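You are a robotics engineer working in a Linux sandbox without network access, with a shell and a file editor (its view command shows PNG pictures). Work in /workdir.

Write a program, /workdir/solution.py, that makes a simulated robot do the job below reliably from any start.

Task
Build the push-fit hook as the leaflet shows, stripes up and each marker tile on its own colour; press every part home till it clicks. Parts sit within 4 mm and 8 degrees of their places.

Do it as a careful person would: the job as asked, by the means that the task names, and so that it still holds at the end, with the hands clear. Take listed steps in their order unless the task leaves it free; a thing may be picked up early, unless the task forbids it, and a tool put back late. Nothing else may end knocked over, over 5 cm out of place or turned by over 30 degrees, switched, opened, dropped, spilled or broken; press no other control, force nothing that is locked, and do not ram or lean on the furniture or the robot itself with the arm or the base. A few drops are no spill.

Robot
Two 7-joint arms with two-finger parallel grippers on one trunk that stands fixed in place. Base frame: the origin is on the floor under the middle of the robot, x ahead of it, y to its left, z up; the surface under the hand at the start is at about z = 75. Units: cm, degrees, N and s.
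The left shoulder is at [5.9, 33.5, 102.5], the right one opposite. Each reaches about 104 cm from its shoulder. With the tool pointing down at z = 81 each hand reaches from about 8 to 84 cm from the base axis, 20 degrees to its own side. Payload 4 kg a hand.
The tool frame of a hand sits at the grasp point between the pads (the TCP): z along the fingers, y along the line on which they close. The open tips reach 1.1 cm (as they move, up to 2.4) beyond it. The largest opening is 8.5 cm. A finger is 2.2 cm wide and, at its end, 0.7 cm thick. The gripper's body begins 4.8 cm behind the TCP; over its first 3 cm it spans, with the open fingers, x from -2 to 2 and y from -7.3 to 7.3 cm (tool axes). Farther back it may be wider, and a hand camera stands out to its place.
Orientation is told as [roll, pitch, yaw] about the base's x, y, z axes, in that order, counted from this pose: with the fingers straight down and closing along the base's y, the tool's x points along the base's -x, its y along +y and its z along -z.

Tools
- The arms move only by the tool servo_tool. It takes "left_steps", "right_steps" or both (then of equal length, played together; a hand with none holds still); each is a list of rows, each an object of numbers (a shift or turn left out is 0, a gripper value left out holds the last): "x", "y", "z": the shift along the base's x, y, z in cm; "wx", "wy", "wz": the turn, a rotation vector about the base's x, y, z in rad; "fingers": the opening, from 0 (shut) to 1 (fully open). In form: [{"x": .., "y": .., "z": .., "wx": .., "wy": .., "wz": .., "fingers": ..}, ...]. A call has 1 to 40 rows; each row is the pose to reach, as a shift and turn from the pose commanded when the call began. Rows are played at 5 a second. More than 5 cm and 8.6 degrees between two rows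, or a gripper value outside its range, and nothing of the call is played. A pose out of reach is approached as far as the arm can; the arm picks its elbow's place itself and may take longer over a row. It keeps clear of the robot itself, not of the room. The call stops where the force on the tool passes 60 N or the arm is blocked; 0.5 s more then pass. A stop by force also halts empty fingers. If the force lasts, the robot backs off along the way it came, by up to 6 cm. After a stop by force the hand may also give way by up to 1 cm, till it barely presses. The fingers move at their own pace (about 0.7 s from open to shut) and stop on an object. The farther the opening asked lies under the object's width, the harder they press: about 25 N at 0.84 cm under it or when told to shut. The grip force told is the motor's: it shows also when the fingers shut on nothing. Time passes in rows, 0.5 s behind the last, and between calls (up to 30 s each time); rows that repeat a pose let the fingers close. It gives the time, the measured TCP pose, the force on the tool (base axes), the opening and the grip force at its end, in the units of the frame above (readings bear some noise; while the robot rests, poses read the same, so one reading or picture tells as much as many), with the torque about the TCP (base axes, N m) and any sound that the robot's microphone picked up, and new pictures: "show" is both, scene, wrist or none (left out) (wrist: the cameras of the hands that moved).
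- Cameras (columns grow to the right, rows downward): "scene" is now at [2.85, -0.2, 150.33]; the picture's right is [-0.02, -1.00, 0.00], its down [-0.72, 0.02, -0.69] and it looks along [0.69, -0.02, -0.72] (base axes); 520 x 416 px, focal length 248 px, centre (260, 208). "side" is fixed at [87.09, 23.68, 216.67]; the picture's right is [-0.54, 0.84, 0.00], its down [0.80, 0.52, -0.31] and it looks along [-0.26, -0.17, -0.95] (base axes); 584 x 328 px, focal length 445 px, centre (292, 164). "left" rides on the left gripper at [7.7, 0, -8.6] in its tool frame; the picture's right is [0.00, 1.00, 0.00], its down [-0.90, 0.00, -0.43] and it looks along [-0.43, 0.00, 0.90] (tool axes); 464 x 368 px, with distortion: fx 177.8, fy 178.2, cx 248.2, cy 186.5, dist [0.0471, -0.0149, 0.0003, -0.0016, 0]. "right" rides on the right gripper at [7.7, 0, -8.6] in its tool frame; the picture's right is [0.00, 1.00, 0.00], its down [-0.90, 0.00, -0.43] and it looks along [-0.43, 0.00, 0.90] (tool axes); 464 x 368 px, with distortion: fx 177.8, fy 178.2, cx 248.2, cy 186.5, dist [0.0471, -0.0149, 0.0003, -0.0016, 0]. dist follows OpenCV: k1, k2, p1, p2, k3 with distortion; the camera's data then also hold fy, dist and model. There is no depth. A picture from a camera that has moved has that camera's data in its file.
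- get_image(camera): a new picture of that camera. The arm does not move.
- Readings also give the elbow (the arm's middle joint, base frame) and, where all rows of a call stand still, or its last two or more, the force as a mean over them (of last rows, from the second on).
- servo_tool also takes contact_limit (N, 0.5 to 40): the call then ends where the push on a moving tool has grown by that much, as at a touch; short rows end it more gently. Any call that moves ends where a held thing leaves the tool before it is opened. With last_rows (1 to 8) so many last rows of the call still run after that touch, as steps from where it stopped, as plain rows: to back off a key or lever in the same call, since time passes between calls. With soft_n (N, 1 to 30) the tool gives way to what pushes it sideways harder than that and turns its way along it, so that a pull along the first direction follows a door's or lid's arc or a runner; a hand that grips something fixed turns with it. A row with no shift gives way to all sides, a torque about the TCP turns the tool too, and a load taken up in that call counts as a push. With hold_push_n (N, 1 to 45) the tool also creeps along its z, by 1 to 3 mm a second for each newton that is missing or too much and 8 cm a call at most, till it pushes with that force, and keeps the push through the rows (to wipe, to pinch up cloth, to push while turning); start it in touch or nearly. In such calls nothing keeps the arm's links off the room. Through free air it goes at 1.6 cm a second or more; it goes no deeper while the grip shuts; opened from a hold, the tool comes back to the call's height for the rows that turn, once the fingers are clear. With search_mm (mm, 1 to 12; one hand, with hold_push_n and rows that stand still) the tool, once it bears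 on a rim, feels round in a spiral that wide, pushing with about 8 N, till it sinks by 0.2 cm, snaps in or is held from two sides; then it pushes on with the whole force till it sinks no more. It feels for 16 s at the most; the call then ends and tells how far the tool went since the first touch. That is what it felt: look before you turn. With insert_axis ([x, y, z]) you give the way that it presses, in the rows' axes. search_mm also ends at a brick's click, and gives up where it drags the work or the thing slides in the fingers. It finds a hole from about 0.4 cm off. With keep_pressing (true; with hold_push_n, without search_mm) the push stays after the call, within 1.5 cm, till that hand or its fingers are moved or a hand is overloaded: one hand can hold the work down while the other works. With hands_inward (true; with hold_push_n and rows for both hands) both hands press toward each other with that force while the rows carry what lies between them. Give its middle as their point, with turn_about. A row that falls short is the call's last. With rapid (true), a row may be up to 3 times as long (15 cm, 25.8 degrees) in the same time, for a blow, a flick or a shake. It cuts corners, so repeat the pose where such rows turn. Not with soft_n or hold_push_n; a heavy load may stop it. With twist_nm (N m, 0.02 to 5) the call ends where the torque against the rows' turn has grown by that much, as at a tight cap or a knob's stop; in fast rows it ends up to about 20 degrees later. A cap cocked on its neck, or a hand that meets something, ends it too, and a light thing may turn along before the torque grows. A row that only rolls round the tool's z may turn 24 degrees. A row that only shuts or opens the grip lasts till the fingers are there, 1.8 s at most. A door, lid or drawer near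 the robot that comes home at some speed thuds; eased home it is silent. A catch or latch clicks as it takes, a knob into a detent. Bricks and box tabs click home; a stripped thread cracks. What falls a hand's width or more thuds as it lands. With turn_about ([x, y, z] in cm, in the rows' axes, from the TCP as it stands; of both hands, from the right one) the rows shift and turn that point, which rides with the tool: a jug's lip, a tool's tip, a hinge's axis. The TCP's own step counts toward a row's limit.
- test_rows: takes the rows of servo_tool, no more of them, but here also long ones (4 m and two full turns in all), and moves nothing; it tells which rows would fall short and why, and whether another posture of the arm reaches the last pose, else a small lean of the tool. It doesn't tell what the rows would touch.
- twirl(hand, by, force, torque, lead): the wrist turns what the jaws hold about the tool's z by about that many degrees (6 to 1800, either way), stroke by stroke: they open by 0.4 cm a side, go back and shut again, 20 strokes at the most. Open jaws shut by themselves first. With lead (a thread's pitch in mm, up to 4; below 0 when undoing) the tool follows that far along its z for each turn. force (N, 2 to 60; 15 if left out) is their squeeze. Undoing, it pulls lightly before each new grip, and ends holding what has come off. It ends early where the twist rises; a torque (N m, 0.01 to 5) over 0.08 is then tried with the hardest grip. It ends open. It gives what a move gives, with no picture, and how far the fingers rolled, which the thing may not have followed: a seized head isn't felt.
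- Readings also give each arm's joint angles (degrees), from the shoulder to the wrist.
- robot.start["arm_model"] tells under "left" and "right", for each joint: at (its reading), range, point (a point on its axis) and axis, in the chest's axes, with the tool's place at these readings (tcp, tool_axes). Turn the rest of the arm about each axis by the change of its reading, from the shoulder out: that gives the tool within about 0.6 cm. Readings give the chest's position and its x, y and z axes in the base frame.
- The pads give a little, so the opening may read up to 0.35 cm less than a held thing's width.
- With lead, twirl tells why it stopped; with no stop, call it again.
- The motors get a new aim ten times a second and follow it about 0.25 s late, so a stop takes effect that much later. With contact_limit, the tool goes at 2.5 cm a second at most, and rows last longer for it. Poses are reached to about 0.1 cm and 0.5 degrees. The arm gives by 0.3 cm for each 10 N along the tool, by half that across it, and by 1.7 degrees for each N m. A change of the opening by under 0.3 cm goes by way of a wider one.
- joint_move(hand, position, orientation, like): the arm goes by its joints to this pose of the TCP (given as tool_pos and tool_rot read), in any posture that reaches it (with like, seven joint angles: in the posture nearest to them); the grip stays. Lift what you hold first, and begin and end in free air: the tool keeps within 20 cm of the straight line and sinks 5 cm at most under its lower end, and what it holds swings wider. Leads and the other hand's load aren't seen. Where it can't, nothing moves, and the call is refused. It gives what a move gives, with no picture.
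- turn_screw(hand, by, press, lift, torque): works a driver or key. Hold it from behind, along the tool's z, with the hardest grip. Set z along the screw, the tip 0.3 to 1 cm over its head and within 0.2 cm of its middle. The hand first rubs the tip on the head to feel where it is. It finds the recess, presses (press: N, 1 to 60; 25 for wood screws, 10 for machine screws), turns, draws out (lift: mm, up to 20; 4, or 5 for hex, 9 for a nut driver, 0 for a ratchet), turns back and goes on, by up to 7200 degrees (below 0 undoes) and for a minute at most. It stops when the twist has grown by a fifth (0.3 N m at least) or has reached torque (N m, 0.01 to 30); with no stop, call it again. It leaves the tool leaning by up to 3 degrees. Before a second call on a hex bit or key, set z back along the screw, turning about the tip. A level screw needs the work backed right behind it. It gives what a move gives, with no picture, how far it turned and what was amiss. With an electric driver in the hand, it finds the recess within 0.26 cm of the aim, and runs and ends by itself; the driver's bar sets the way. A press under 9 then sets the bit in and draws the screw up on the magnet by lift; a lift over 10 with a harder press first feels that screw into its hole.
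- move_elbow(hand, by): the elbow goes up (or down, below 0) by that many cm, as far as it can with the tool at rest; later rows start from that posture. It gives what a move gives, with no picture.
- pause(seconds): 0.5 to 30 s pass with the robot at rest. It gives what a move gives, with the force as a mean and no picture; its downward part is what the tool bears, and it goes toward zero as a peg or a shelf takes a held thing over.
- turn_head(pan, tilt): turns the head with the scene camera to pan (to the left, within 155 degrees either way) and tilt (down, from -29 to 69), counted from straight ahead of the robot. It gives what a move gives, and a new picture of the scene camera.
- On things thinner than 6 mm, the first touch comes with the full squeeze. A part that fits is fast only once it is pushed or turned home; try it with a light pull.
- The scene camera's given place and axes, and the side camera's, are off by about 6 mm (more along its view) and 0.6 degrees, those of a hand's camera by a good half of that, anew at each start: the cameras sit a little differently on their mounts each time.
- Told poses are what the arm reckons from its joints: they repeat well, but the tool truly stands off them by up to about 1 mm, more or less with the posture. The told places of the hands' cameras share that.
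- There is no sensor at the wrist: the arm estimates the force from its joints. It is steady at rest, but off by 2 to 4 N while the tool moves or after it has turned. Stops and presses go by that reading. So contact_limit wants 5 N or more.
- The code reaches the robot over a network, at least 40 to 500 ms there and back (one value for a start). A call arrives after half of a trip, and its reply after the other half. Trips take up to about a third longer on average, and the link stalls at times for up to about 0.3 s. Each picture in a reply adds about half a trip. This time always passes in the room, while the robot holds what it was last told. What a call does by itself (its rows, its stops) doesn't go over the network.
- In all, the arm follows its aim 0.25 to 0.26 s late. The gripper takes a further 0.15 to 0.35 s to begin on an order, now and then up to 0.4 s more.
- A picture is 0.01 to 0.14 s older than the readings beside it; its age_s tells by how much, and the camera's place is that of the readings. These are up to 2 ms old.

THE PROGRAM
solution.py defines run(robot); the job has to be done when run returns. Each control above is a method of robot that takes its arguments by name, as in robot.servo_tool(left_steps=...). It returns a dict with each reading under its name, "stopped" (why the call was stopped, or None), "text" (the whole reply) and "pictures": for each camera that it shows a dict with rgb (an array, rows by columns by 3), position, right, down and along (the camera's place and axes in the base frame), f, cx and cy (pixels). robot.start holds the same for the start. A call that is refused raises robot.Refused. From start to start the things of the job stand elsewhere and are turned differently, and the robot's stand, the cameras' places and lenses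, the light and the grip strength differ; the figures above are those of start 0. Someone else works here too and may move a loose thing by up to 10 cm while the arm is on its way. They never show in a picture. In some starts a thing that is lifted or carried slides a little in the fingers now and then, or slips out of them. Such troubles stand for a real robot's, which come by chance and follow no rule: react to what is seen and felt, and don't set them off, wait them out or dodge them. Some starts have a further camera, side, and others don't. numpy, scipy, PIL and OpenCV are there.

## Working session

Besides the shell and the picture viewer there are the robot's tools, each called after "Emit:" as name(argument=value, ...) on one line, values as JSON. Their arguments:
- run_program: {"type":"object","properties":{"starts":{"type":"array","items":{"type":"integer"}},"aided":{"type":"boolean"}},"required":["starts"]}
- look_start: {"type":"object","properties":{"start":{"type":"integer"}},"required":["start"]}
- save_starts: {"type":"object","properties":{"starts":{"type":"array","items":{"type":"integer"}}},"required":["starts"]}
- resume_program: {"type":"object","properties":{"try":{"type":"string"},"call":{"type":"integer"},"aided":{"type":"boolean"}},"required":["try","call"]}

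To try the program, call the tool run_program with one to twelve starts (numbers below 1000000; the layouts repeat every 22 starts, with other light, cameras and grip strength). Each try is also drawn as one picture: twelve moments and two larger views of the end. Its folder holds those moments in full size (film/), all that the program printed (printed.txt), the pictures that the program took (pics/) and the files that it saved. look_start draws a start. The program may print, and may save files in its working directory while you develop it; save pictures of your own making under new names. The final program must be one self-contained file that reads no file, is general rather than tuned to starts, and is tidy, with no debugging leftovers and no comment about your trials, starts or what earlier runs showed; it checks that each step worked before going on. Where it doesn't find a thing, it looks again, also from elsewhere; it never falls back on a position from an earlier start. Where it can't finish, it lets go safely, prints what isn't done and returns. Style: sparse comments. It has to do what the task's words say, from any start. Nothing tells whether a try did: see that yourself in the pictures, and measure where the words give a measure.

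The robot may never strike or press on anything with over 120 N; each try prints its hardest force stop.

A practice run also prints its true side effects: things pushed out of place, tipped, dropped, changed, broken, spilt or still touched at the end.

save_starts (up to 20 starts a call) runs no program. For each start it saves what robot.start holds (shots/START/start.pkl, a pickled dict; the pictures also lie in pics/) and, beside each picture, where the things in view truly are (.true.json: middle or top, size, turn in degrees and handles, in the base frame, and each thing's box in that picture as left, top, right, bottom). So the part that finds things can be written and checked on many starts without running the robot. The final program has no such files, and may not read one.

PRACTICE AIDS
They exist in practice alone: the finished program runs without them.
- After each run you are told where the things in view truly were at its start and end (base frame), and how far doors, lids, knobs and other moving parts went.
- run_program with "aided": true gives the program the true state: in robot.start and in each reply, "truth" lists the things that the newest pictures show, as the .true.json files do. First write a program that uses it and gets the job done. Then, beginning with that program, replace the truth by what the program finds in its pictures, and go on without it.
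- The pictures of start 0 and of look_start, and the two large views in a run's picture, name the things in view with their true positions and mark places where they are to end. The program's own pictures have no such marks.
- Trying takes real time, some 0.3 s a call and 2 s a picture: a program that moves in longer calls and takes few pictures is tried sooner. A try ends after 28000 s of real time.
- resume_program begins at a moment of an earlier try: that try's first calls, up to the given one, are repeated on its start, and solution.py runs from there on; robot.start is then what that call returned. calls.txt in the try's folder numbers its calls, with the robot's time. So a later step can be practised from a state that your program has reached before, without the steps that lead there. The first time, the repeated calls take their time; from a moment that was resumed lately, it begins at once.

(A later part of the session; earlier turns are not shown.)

```bash
cd /workdir && wc -l src/*.py && cat src/a_geom.py src/b_kit.py src/c_view.py
```

```text
   90 src/a_geom.py
  207 src/b_kit.py
  242 src/c_view.py
  258 src/d_find.py
  185 src/e_arms.py
   82 src/f_plan.py
  170 src/g_scene.py
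  130 src/h_look.py
  315 src/i_job.py
 1679 total
"""Builds the push-fit hook flat on the table: one hand holds the work, the other slides each part home."""
import copy
import itertools

import cv2
import numpy as np
from scipy import ndimage
from scipy.spatial import cKDTree
from scipy.spatial.transform import Rotation

TABLE = 75.0
HANDS = ("left", "right")
SIDE = {"left": 1, "right": -1}
OTHER = {"left": "right", "right": "left"}
X, Y, Z = np.eye(3)


class Setback(Exception):
    """A step did not work out."""


# ---------------------------------------------------------------- poses (4 x 4, cm and degrees)

def shift(x=0.0, y=0.0, z=0.0):
    T = np.eye(4)
    T[:3, 3] = x, y, z
    return T


def spin(rotvec):
    T = np.eye(4)
    T[:3, :3] = cv2.Rodrigues(np.array(rotvec, float))[0]
    return T


def turn(axis, degrees):
    return spin(axis * np.radians(degrees))


def inv(T):
    return np.linalg.inv(T)


def apply(T, points):
    return points @ T[:3, :3].T + T[:3, 3]


def unit(v):
    return v / np.maximum(np.linalg.norm(v, axis=-1, keepdims=True), 1e-9)


def wrap(degrees):
    return (degrees + 180) % 360 - 180


def heading(T):
    return np.degrees(np.arctan2(-T[0, 1], T[1, 1]))


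def rotvec_between(A, B):
    return Rotation.from_matrix(B[:3, :3] @ A[:3, :3].T).as_rotvec()


def apart(A, B):
    return np.linalg.norm(A[:3, 3] - B[:3, 3]), np.degrees(np.linalg.norm(rotvec_between(A, B)))


def flat_pose(x, y, z, yaw):
    return shift(x, y, z) @ turn(Z, yaw)


TOOL_DOWN = turn(Y, 180)


def hand_pose(position, yaw=0.0, pitch=0.0):
    return flat_pose(*position, yaw) @ turn(Y, pitch) @ TOOL_DOWN


def at_height(T, z):
    return shift(z=z - T[2, 3]) @ T


def tilt_of(T):
    return np.degrees(np.arccos(np.clip(T[2, 2], -1, 1)))


def blend(A, B, share):
    T = spin(share * rotvec_between(A, B)) @ A
    T[:3, 3] = A[:3, 3] + share * (B[:3, 3] - A[:3, 3])
    return T

# ---------------------------------------------------------------- the kit and the leaflet's hook

HALF = 1.4
PLUG = 2.0
PEG = 1.2
MARKER_CELL = 0.275
TRAY_FLOOR = 0.4
HUES = {"red": (-3, 13), "orange": (23, 10), "yellow": (47, 11), "green": (138, 24),
        "teal": (184, 15), "blue": (221, 16), "purple": (262, 20)}
COLOURS = list(HUES) + ["white", "grey", "black", "slate", "print", "any"]


class Shape:
    """A rigid body as convex solids, coloured surface samples, edge samples and places to pinch it."""

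    def __init__(self, colour, middle=(0, 0, 0), attitudes=(np.eye(4),)):
        self.colour, self.middle = colour, np.array(middle, float)
        self.attitudes = list(attitudes)  # the ways in which it can lie, the upright one first
        self.marker = None
        self.solids = []
        self.pinches = []               # frame with y along the closing line, width, cost
        self.skin = np.zeros((0, 8))    # point, normal, area, colour
        self.edges = np.zeros((0, 14))  # point, tangent, two face normals, bevel, weight as a crease

    def add_edge(self, a, b, n1, n2, bevel=0.0, crease=1.0):
        n = int(np.ceil(np.linalg.norm(b - a) / 0.3))
        points = a + np.outer((np.arange(n) + 1) / (n + 1), b - a)
        rest = np.tile(np.r_[unit(b - a), n1, n2, bevel, crease], (n, 1))
        self.edges = np.vstack([self.edges, np.c_[points, rest]])

    def add_face(self, corner, u, v, normal, colour, pitch, planes):
        nu, nv = (int(np.ceil(np.linalg.norm(w) / pitch)) for w in (u, v))
        i, j = np.mgrid[:nu, :nv].reshape(2, -1) + 0.5
        points = corner + np.outer(i / nu, u) + np.outer(j / nv, v)
        points = points[outside(planes, points) < 1e-6]
        rest = np.r_[normal, np.linalg.norm(np.cross(u, v)) / (nu * nv), COLOURS.index(colour)]
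        self.skin = np.vstack([self.skin, np.c_[points, np.tile(rest, (len(points), 1))]])

    def prism(self, outline, z0, z1, colour, bevel=0.04, pitch=0.2):
        foot = np.c_[outline, np.full(len(outline), z0)]
        sides = np.roll(foot, -1, 0) - foot
        normals, up = unit(np.cross(sides, Z)), Z * (z1 - z0)
        planes = np.vstack([np.c_[normals, -(normals * foot).sum(1)], [0, 0, 1, -z1], [0, 0, -1, z0]])
        self.solids.append((planes, np.vstack([foot, foot + up])))
        for i, (a, side, n) in enumerate(zip(foot, sides, normals)):
            self.add_face(a, side, up, n, colour, pitch, planes)
            self.add_edge(a, a + side, n, -Z, bevel, 0.4)
            self.add_edge(a + up, a + up + side, n, Z, bevel, 0.4)
            self.add_edge(a, a + up, n, normals[i - 1], bevel, 0.3 * (len(foot) == 4))
        size = np.ptp(foot, axis=0)
        self.add_face(foot.min(0), X * size, Y * size, -Z, colour, pitch, planes)
        self.add_face(foot.min(0) + up, X * size, Y * size, Z, colour, pitch, planes)
        return self

    def decal(self, outline, T, colour):
        """Paints a convex outline, given in the xy plane of T, on the surface."""
        corners, normal = apply(T, np.c_[outline, np.zeros(len(outline))]), T[:3, 2]
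        inside = (abs((self.skin[:, :3] - corners[0]) @ normal) < 0.1) & (self.skin[:, 3:6] @ normal > 0.9)
        for a, b in zip(corners, np.roll(corners, -1, 0)):
            inside &= (self.skin[:, :3] - a) @ np.cross(normal, b - a) > 0
            self.add_edge(a, b, normal, normal, 0.0, 0.4 if colour == "any" else 1.0)
        self.skin[inside, 7] = COLOURS.index(colour)
        return self

    def attach(self, other, T):
        def moved(rows, vectors):
            turned = [rows[:, 3 * k:3 * k + 3] @ T[:3, :3].T for k in range(1, vectors + 1)]
            return np.hstack([apply(T, rows[:, :3]), *turned, rows[:, 3 * vectors + 3:]])
        self.solids += other.solids_at(T)
        self.pinches += [(T @ frame, width, cost) for frame, width, cost in other.pinches if abs(frame[2, 1]) < 0.5]
        self.skin = np.vstack([self.skin, moved(other.skin, 1)])
        self.edges = np.vstack([self.edges, moved(other.edges, 3)])
        return self

    def solids_at(self, T):
        back = inv(T)
        return [(planes @ back, apply(T, corners)) for planes, corners in self.solids]

    @property
    def corners(self):
        return np.vstack([corners for _, corners in self.solids])

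    @property
    def points(self):
        return np.vstack([self.corners, self.edges[::2, :3], self.skin[::17, :3]])


def outside(planes, points):
    """How far the points lie outside a convex solid; negative within it."""
    return (points @ planes[:, :3].T + planes[:, 3]).max(-1)


def block(T, low, high):
    planes = np.r_[np.c_[np.eye(3), -np.array(high)], np.c_[-np.eye(3), low]]
    return planes @ inv(T), apply(T, np.array(list(itertools.product(*zip(low, high))), float))


def rectangle(x0, x1, y0=-HALF, y1=HALF):
    return np.array([[x0, y0], [x1, y0], [x1, y1], [x0, y1]], float)


def square(half):
    return rectangle(-half, half, -half, half)


def circle(x, radius, n=16):
    a = np.arange(n) * 2 * np.pi / n
    return np.c_[x + radius * np.cos(a), radius * np.sin(a)]


ON_END = turn(Y, -90)
BAR_ATTITUDES = [turn(X, angle) for angle in (0, 90, -90, 180)] + [ON_END]


def pinches_along(x0, x1):
    stations = np.linspace(x0, x1, 1 + int(round((x0 - x1) / 1.2)))
    return [(shift(x) @ turn(X, roll), 2 * HALF, 0.0) for x in stations for roll in (0, 90)]


# A bar's frame lies on its axis at the root of the plug, x along the plug and z up.
def bar(length, colour, paint=None, bevel=0.04):
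    shape = Shape(colour, ((PLUG - length) / 2, 0, 0), BAR_ATTITUDES)
    shape.pinches = pinches_along(-1.3, min(-1.3, 1.0 - length))
    if length + PLUG < 7:
        shape.pinches.append((flat_pose((PLUG - length) / 2, 0.35, 0, 90), length + PLUG, 4.0))
    shape.prism(rectangle(-length, 0), -HALF, HALF, paint or colour, bevel)
    shape.prism(rectangle(0, PLUG - 0.03, -1.06, 1.06), -1.06, 1.06, "grey", 0.15)
    return shape.decal(circle(1.0, 0.28, 8), shift(z=1.1), "any")


def with_socket(shape, seat):
    return shape.decal(square(1.14), seat @ turn(Y, -90), "any")


def with_boss(shape, x):
    shape.attitudes += [turn(Y, angle) @ turn(X, 180) for angle in (-30, 30)] + [turn(X, 210)]
    shape.prism(circle(x, 0.91), HALF, 2 * HALF, shape.colour)
    return shape.decal(circle(x, 0.47, 12), shift(z=2 * HALF), "any")


# Each of these gives a shape and the seat of the next part in the chain.
def tube(length, colour):
    shape = bar(length, colour, "white").decal(rectangle(0.2 - length, -0.2, -0.5, 0.5), shift(z=HALF + 0.02), colour)
    return with_socket(shape, shift(-length)), shift(-length)


def tee(colour):
    return with_socket(with_boss(bar(4.6, colour), -1.2), shift(-4.6)), shift(-4.6)


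def elbow(colour, boss):
    shape = bar(4.4, colour).prism(rectangle(-4.4, -1.6, HALF, 3.6), -HALF, HALF, colour)
    seam = (abs(shape.edges[:, 1] - HALF) < 0.01) & (shape.edges[:, 0] < -1.59)
    shape.edges, shape.middle[1] = shape.edges[~seam], 1.1
    shape.pinches = [(shift(-0.2), 2 * HALF, 0.3), (shift(-3.4, 1.1), 5.0, 0.3),
                     (flat_pose(-3.0, 2.8, 0, 90), 2 * HALF, 0.3), (shift(-1.3) @ turn(X, 90), 2 * HALF, 0.0),
                     (shift(-0.5) @ turn(X, 90), 2 * HALF, 0.3), (shift(-3.0, 2.5) @ turn(X, 90), 2 * HALF, 0.3)]
    seat = flat_pose(-3.0, 3.6, 0, -90)
    return with_socket(with_boss(shape, -3.0) if boss else shape, seat), seat


def handle():
    shape = Shape("black", (-5, 0, 0), BAR_ATTITUDES)
    shape.pinches = pinches_along(-1.3, -8.7)
    shape.prism(rectangle(-7.8, 0), -HALF, HALF, "black").prism(rectangle(-10, -7.8), -HALF, HALF, "white")
    for x in np.linspace(-2.9, -7.1, 5):
        shape.decal(rectangle(x - 0.2, x + 0.2, -1.1, 1.1), shift(z=HALF + 0.02), "grey")
    return with_socket(with_socket(shape, turn(Z, 180)), shift(-10)), shift(-10)


# A tile's frame lies in the middle of its plate, with the peg along -z.
def tile(colour, marker):
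    shape = Shape(colour, (0, 0, -0.6), [turn(X, angle) for angle in (0, 24, 48, 90, 180)])
    shape.marker = np.array([int(bit) for bit in marker.replace(" ", "")])
    shape.pinches = [(turn(Z, yaw), 2 * HALF, 0.0) for yaw in (0, 90)]
    shape.prism(square(HALF), -0.6, 0.6, colour, 0.08).prism(circle(0, 0.4, 12), -0.6 - PEG, -0.6, "grey")
    return shape.decal(square(1.09), shift(z=0.61), "any").decal(square(3 * MARKER_CELL), shift(z=0.61), "print")


HANDLE, CAP = "handle", "grey cap"
CHAIN = {HANDLE: handle(), "orange tube": tube(9.5, "orange"), "red tee": tee("red"),
         "purple tube": tube(7.5, "purple"), "green elbow": elbow("green", True), "teal tube": tube(5.5, "teal"),
         "blue tee": tee("blue"), "black elbow": elbow("black", False), "yellow tube": tube(4.0, "yellow"),
         "orange tip": (bar(3.0, "orange", bevel=0.4), shift())}
# Each tile's host, its boss there, and its marker as the leaflet shows it from above.
TILES = {"blue tile": ("blue tee", -1.2, "0011 0100 1110 0111"),
         "green tile": ("green elbow", -3.0, "0010 0101 1011 1011"),
         "red tile": ("red tee", -1.2, "0011 1100 0100 1111")}


def lay_out_kit():
    """Shapes and places in the handle's frame, in the leaflet's order."""
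    shapes, places, seat = {}, {}, shift()
    for name, (shape, onward) in CHAIN.items():
        shapes[name], places[name], seat = shape, seat, seat @ onward
    shapes[CAP], places[CAP] = bar(1.8, "grey", bevel=0.4), turn(Z, 180)
    for name, (host, x, marker) in TILES.items():
        shapes[name] = tile(shapes[host].colour, marker)
        places[name] = shift(*apply(places[host], np.array([x, 0, 2 * HALF + 0.6])))
    return shapes, places


SHAPES, PLACES = lay_out_kit()
TRAY = Shape("slate").prism(rectangle(-12, 12, -10.5, 10.5), 0, 1.3, "slate", 0.1, 1.0)
TRAY_RIM = np.vstack([TRAY.edges[TRAY.edges[:, 2] > 1.2][::2, :3] * scale for scale in (1, [0.96, 0.955, 1])])
TRAY_RINGS = np.vstack([np.c_[circle(-9.2, 0.9, 8) + [0, y], np.full(8, 1.8)] for y in (-6, 0, 6)])

# ---------------------------------------------------------------- pictures and pose fitting

LENS = np.array([7.7, 0.0, -8.6])


def finger_reach(width):
    return 2.43 - 5.7 * (1 - np.sqrt(1 - ((width / 2 - 0.55) / 5.7) ** 2))


def hand_solids(T, width, play=0.0):
    """Fingers (with room to open by the play), linkages, palm, body, side box, camera and wrist of a hand."""
    inner, w, tip = width / 2, width / 2 + play, finger_reach(width)
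    solids = []
    for S in (T, T @ turn(Z, 180)):
        link = S @ shift(0, 1.27, -8.3) @ turn(X, -np.degrees(np.arcsin((w - 0.55) / 5.7)) - 12)
        solids += [block(S, (-1.1, inner, tip - 1.0), (1.1, w + 0.8, tip)),
                   block(S, (-1.1, inner, tip - 3.9), (1.1, w + 1.35, tip - 1.0)),
                   block(link, (-1.95, -0.7, 0), (1.95, 0.7, 6.3)),
                   block(S, (-1.4, inner + 0.6, tip - 6.5), (1.4, w + 2.9, tip - 3.9)),
                   block(S, (-1.4, 3.0, -9.3), (1.4, 6.2 + w / 4, tip - 6.5))]
    return solids + [block(T, (-3.0, -3.8, -9.6), (3.0, 3.8, -6.6)),
                     block(T, (-3.8, -3.8, -20.0), (3.8, 3.8, -9.6)),
                     block(T, (-5.6, -2.2, -12.0), (-3.0, 2.2, -7.8)),
                     block(T @ shift(*LENS) @ turn(Y, -25.5), (-4.5, -1.6, -2.6), (1.4, 1.6, -0.2)),
                     block(T, (3.5, -4.6, -17.0), (8.3, 4.6, -13.5))]


def ramp(x, zero, one):
    return np.clip((x - zero) / (one - zero), 0, 1)


def sample(image, uv, border=cv2.BORDER_REPLICATE):
    maps = uv.astype(np.float32).reshape(-1, uv.shape[-2], 2)
    if not maps.size:
        return np.zeros(uv.shape[:-1] + image.shape[2:], np.float32)
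    return cv2.remap(image, maps, None, cv2.INTER_LINEAR, borderMode=border).reshape(uv.shape[:-1] + image.shape[2:])


class View:
    """A hand camera's picture. The mount correction is shared by all pictures of that camera."""

    def __init__(self, picture, mount, hands):
        self.told = shift(*picture["position"])
        self.told[:3, :3] = np.c_[picture["right"], picture["down"], picture["along"]]
        self.mount, self.hands = mount, hands
        self.focal = np.array([picture["f"], picture.get("fy", picture["f"])])
        self.centre = np.array([picture["cx"], picture["cy"]])
        self.dist = np.array(picture.get("dist", np.zeros(5)), float)
        rgb = cv2.GaussianBlur(np.asarray(picture["rgb"], np.float32), (0, 0), 0.6)
        self.size = np.array(rgb.shape[1::-1])
        self.rgb = rgb / self.table_colour(rgb)
        self.likeness_cache = None

    @staticmethod
    def table_colour(rgb):
        pixels = rgb[:rgb.shape[0] * 2 // 3:3, ::3].reshape(-1, 3)
        level = pixels.min(1)
        return np.median(pixels[level > 0.8 * np.percentile(level, 93)], axis=0) + 1e-3

    @property
    def pose(self):
        return self.told @ self.mount

    @property
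    def likeness(self):
        """For each of COLOURS, how much each pixel looks like it, from 0 to 1."""
        if self.likeness_cache is None:
            hue, saturation, value = cv2.split(cv2.cvtColor(self.rgb, cv2.COLOR_RGB2HSV))
            smooth = cv2.GaussianBlur(self.rgb, (0, 0), 1.0)
            bluish = (smooth[..., 2] - smooth[..., 0]) / (smooth[..., 2] + 0.03)
            chroma = saturation * value
            vivid = ramp(saturation, 0.1, 0.2) * ramp(chroma, 0.05, 0.11)
            vivid *= ramp(chroma / (cv2.dilate(chroma, np.ones((5, 5))) + 1e-3), 0.25, 0.5)
            maps = {name: vivid * ramp(abs(wrap(hue - middle)), 1.4 * width, 0.8 * width)
                    for name, (middle, width) in HUES.items()}
            maps["blue"] *= np.maximum(ramp(saturation, 0.3, 0.42), ramp(chroma, 0.17, 0.22))
            plain = ramp(chroma, 0.3, 0.18)
            neutral = ramp(bluish * np.minimum(value / 0.3, 1), 0.19, 0.15)
            maps["white"] = plain * ramp(value, 0.35, 0.55) * ramp(bluish, 0.14, 0.08)
            grey = plain * neutral * ramp(value, 0.15, 0.35) * ramp(value, 1.0, 0.85) * ramp(bluish, 0.03, 0.08)
            black = ramp(chroma, 0.13, 0.08) * neutral * ramp(value, 0.52, 0.36)
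            maps["grey"], maps["black"] = np.maximum(grey, 0.7 * black), np.maximum(black, 0.6 * grey)
            maps["slate"] = plain * ramp(value, 0.15, 0.25) * ramp(bluish, 0.14, 0.18)
            maps["print"] = plain
            maps["any"] = np.full_like(value, 0.5)
            self.likeness_cache = np.stack([maps[name] for name in COLOURS]).astype(np.float32)
        return self.likeness_cache

    def project(self, points):
        """Pixel positions; points behind the camera or far outside the picture go off it."""
        local = apply(inv(self.pose), points)
        depth = np.maximum(local[..., 2], 1e-3)
        x, y = np.clip(local[..., 0] / depth, -1.6, 1.6), np.clip(local[..., 1] / depth, -1.3, 1.3)
        k1, k2, p1, p2, k3 = self.dist
        r2 = x * x + y * y
        radial = 1 + r2 * (k1 + r2 * (k2 + r2 * k3))
        bent = np.stack([x * radial + 2 * p1 * x * y + p2 * (r2 + 2 * x * x),
                         y * radial + 2 * p2 * x * y + p1 * (r2 + 2 * y * y)], -1)
        return bent * self.focal + self.centre

    def rays(self, uv):
        K = np.array([[self.focal[0], 0, self.centre[0]], [0, self.focal[1], self.centre[1]], [0, 0, 1]])
        flat = cv2.undistortPoints(uv.reshape(-1, 1, 2).astype(float), K, self.dist)[:, 0]
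        return unit(np.c_[flat, np.ones(len(flat))]) @ self.pose[:3, :3].T

    def open_pixels(self, others=()):
        """1 where neither a hand nor one of the other solids is in the way."""
        v, u = np.mgrid[1:self.size[1]:3, 1:self.size[0]:3]
        seen = self.sees(self.pose[:3, 3] + 90 * self.rays(np.dstack([u, v])), others=others)
        return cv2.resize(seen.reshape(u.shape).astype(np.float32), tuple(map(int, self.size)))

    def sees(self, points, own=(), others=()):
        uv = self.project(points)
        seen = ((uv > 3) & (uv < self.size - 4)).all(-1)
        eye = self.pose[:3, 3]
        rays = unit(points - eye)
        for solids, margin in ((own, -0.03), (others, 0.1), (self.hands, 0.2)):
            for planes, corners in solids:
                middle = corners.mean(0) - eye
                radius = np.linalg.norm(corners[0] - eye - middle) + 1.0
                near = np.flatnonzero(seen & (middle @ middle - (rays @ middle) ** 2 < radius ** 2))
                if len(near):
                    seen[near] = ~crosses(planes, margin, points[near], eye + rays[near])
        return seen


def crosses(planes, margin, starts, ends):
    """Whether each segment passes through a convex solid grown by the margin."""
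    a, b = (p @ planes[:, :3].T + planes[:, 3] - margin for p in (starts, ends))
    t = a / np.where(abs(a - b) < 1e-9, 1e-9, a - b)
    enters, leaves = np.where(a > 0, t, 0).max(1), np.where(b > 0, t, 1).min(1)
    return ~((a > 0) & (b > 0)).any(1) & (enters < leaves)


def visible_edges(view, shape, T, others):
    """Points, tangents and weights, in the shape's frame, of the edges that a view shows."""
    points, tangents, n1, n2 = (shape.edges[:, k:k + 3] for k in (0, 3, 6, 9))
    bevel, crease = shape.edges[:, 12:13], shape.edges[:, 13]
    to_eye = unit(apply(inv(T), view.pose[:3, 3]) - points)
    facing = np.sort(np.c_[(n1 * to_eye).sum(1), (n2 * to_eye).sum(1)], axis=1)
    outline = facing[:, 0] < 0
    weights = np.where(outline, 1.0, crease * ramp(facing[:, 0], 0.1, 0.3)) * (facing[:, 1] > 0)
    # Contact shadows blur the edges that lie on the ground.
    weights *= 0.3 + 0.7 * ramp(apply(T, points)[:, 2] - TABLE, 0.5, 1.0)
    across = unit(np.cross(tangents, to_eye))
    across *= np.sign((across * (n1 + n2)).sum(1, keepdims=True))
    inset = (n1 + n2) / (1 + (n1 * n2).sum(1, keepdims=True))
    rounded = points + bevel * (np.where(outline[:, None], across, unit(n1 + n2)) - inset)
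    keep = np.flatnonzero(weights > 0)
    keep = keep[view.sees(apply(T, points[keep]), shape.solids_at(T), others)]
    return rounded[keep], tangents[keep], weights[keep]


def edge_offsets(view, points, tangents, span):
    """Pixels from each edge point to the picture's edge, that edge's clarity, and pixels per cm of motion."""
    uv = view.project(points)
    jacobian = np.stack([(view.project(points + 0.01 * axis) - uv) / 0.01 for axis in (X, Y, Z)], -1)
    along = unit(np.einsum("nij,nj->ni", jacobian, tangents))
    normal = along[:, ::-1] * [1, -1]
    steps = np.arange(-span - 1, span + 1.01, 0.5)
    line = uv[:, None] + steps[:, None] * normal[:, None]
    profile = sum(sample(view.rgb, line + k * along[:, None]) for k in (-1, 0, 1)) / 3
    slope = np.linalg.norm(profile[:, 2:] - profile[:, :-2], axis=-1)
    before, here, after, steps = slope[:, :-2], slope[:, 1:-1], slope[:, 2:], steps[2:-2]
    merit = (here >= before) * (here > after) * here / (here + 0.08) * np.exp(-(steps / span) ** 2)
    best = np.arange(len(points)), merit.argmax(1)
    bend = np.minimum(before[best] - 2 * here[best] + after[best], -1e-6)
    offsets = steps[best[1]] + np.clip(0.25 * (before[best] - after[best]) / bend, -0.25, 0.25)
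    clarity = ramp(here[best], 0.012, 0.05) * (merit[best] > 0)
    return offsets, clarity, np.einsum("ni,nij->nj", normal, jacobian)


def freedom(shifts, turns, frame=np.eye(4)):
    """A prior's information matrix from the play (cm, degrees) along and about a frame's axes."""
    axes = np.kron(np.eye(2), frame[:3, :3])
    return axes @ np.diag(np.r_[shifts, np.radians(turns)] ** -2.0) @ axes.T


RESTING = freedom((1, 1, 0.002), (0.02, 0.02, 20))
LOOSE = freedom((1, 1, 0.5), (20, 20, 20))
SPANS = (7, 6, 5, 4, 3, 2, 1.5, 1.5)  # how far edges are sought in each round, in pixels


def fit(bodies, views, spans=SPANS, calibrate=False):
    """Draws bodies (shape, pose, prior, occluders) onto the pictures' edges; gives their poses and edge support.

    With calibrate, the mount that the views share is corrected too.
    """
    poses = [body[1] for body in bodies]
    n = 6 * len(bodies) + 6
    prior, moved = np.zeros((n, n)), np.zeros(n)
    for i, body in enumerate(bodies):
        prior[6 * i:6 * i + 6, 6 * i:6 * i + 6] = body[2]
    prior[-6:, -6:] = freedom((0.4, 0.4, 0.6), (0.4, 0.4, 0.4))
    edges = {}
    for step, span in enumerate(spans):
        H, g = prior.copy(), -prior @ moved
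        found, expected = np.zeros(len(bodies)), np.full(len(bodies), 3.0)
        for (i, (shape, _, _, others)), view in itertools.product(enumerate(bodies), views):
            T, camera = poses[i], view.pose
            if step % 3 == 0:
                edges[i, view] = visible_edges(view, shape, T, others)
            points, tangents, weights = edges[i, view]
            if not len(points):
                continue
            points = apply(T, points)
            offsets, clarity, pull = edge_offsets(view, points, tangents @ T[:3, :3].T, span)
            J = np.zeros((len(points), n))
            J[:, 6 * i:6 * i + 6] = np.c_[pull, np.cross(points - apply(T, shape.middle), pull)]
            if calibrate:
                J[:, -6:] = -np.c_[pull @ camera[:3, :3], np.cross(points - camera[:3, 3], pull) @ camera[:3, :3]]
            w = weights * clarity / (1 + (4.3 * offsets / span ** 2) ** 2) ** 2
            H += J.T @ (J * w[:, None])
            g += J.T @ (w * offsets)
            found[i] += (weights * clarity * np.exp(-(offsets / 1.1) ** 2)).sum()
            expected[i] += weights.sum()
        change = np.linalg.solve(H, g)
        moved += change
        for i, (shape, *_) in enumerate(bodies):
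            middle, twist = apply(poses[i], shape.middle), change[6 * i:6 * i + 6]
            poses[i] = shift(*middle + twist[:3]) @ spin(twist[3:]) @ shift(*-middle) @ poses[i]
        if calibrate:
            views[0].mount[:] = views[0].mount @ shift(*change[-6:-3]) @ spin(change[-3:])
    return poses, found / expected


def facing_skin(view, shape, T, stride):
    """Points, pixel areas and colours of the surface samples that the shape turns to a view."""
    skin, eye = shape.skin[::stride], apply(inv(T), view.pose[:3, 3])
    skin = skin[((eye - skin[:, :3]) * skin[:, 3:6]).sum(1) > 0]
    for planes, _ in shape.solids:
        skin = skin[~crosses(planes, -0.03, skin[:, :3], eye[None])]
    to_eye = eye - skin[:, :3]
    areas = stride * skin[:, 6] * (unit(to_eye) * skin[:, 3:6]).sum(1) * view.focal.prod() / (to_eye ** 2).sum(1)
    return apply(T, skin[:, :3]), areas, skin[:, 7].astype(int)


def look_up(maps, colours, uv):
    u, v = (np.clip(np.rint(uv[..., k]), 0, maps.shape[2 - k] - 1).astype(int) for k in (0, 1))
    return maps[colours, v, u]
```

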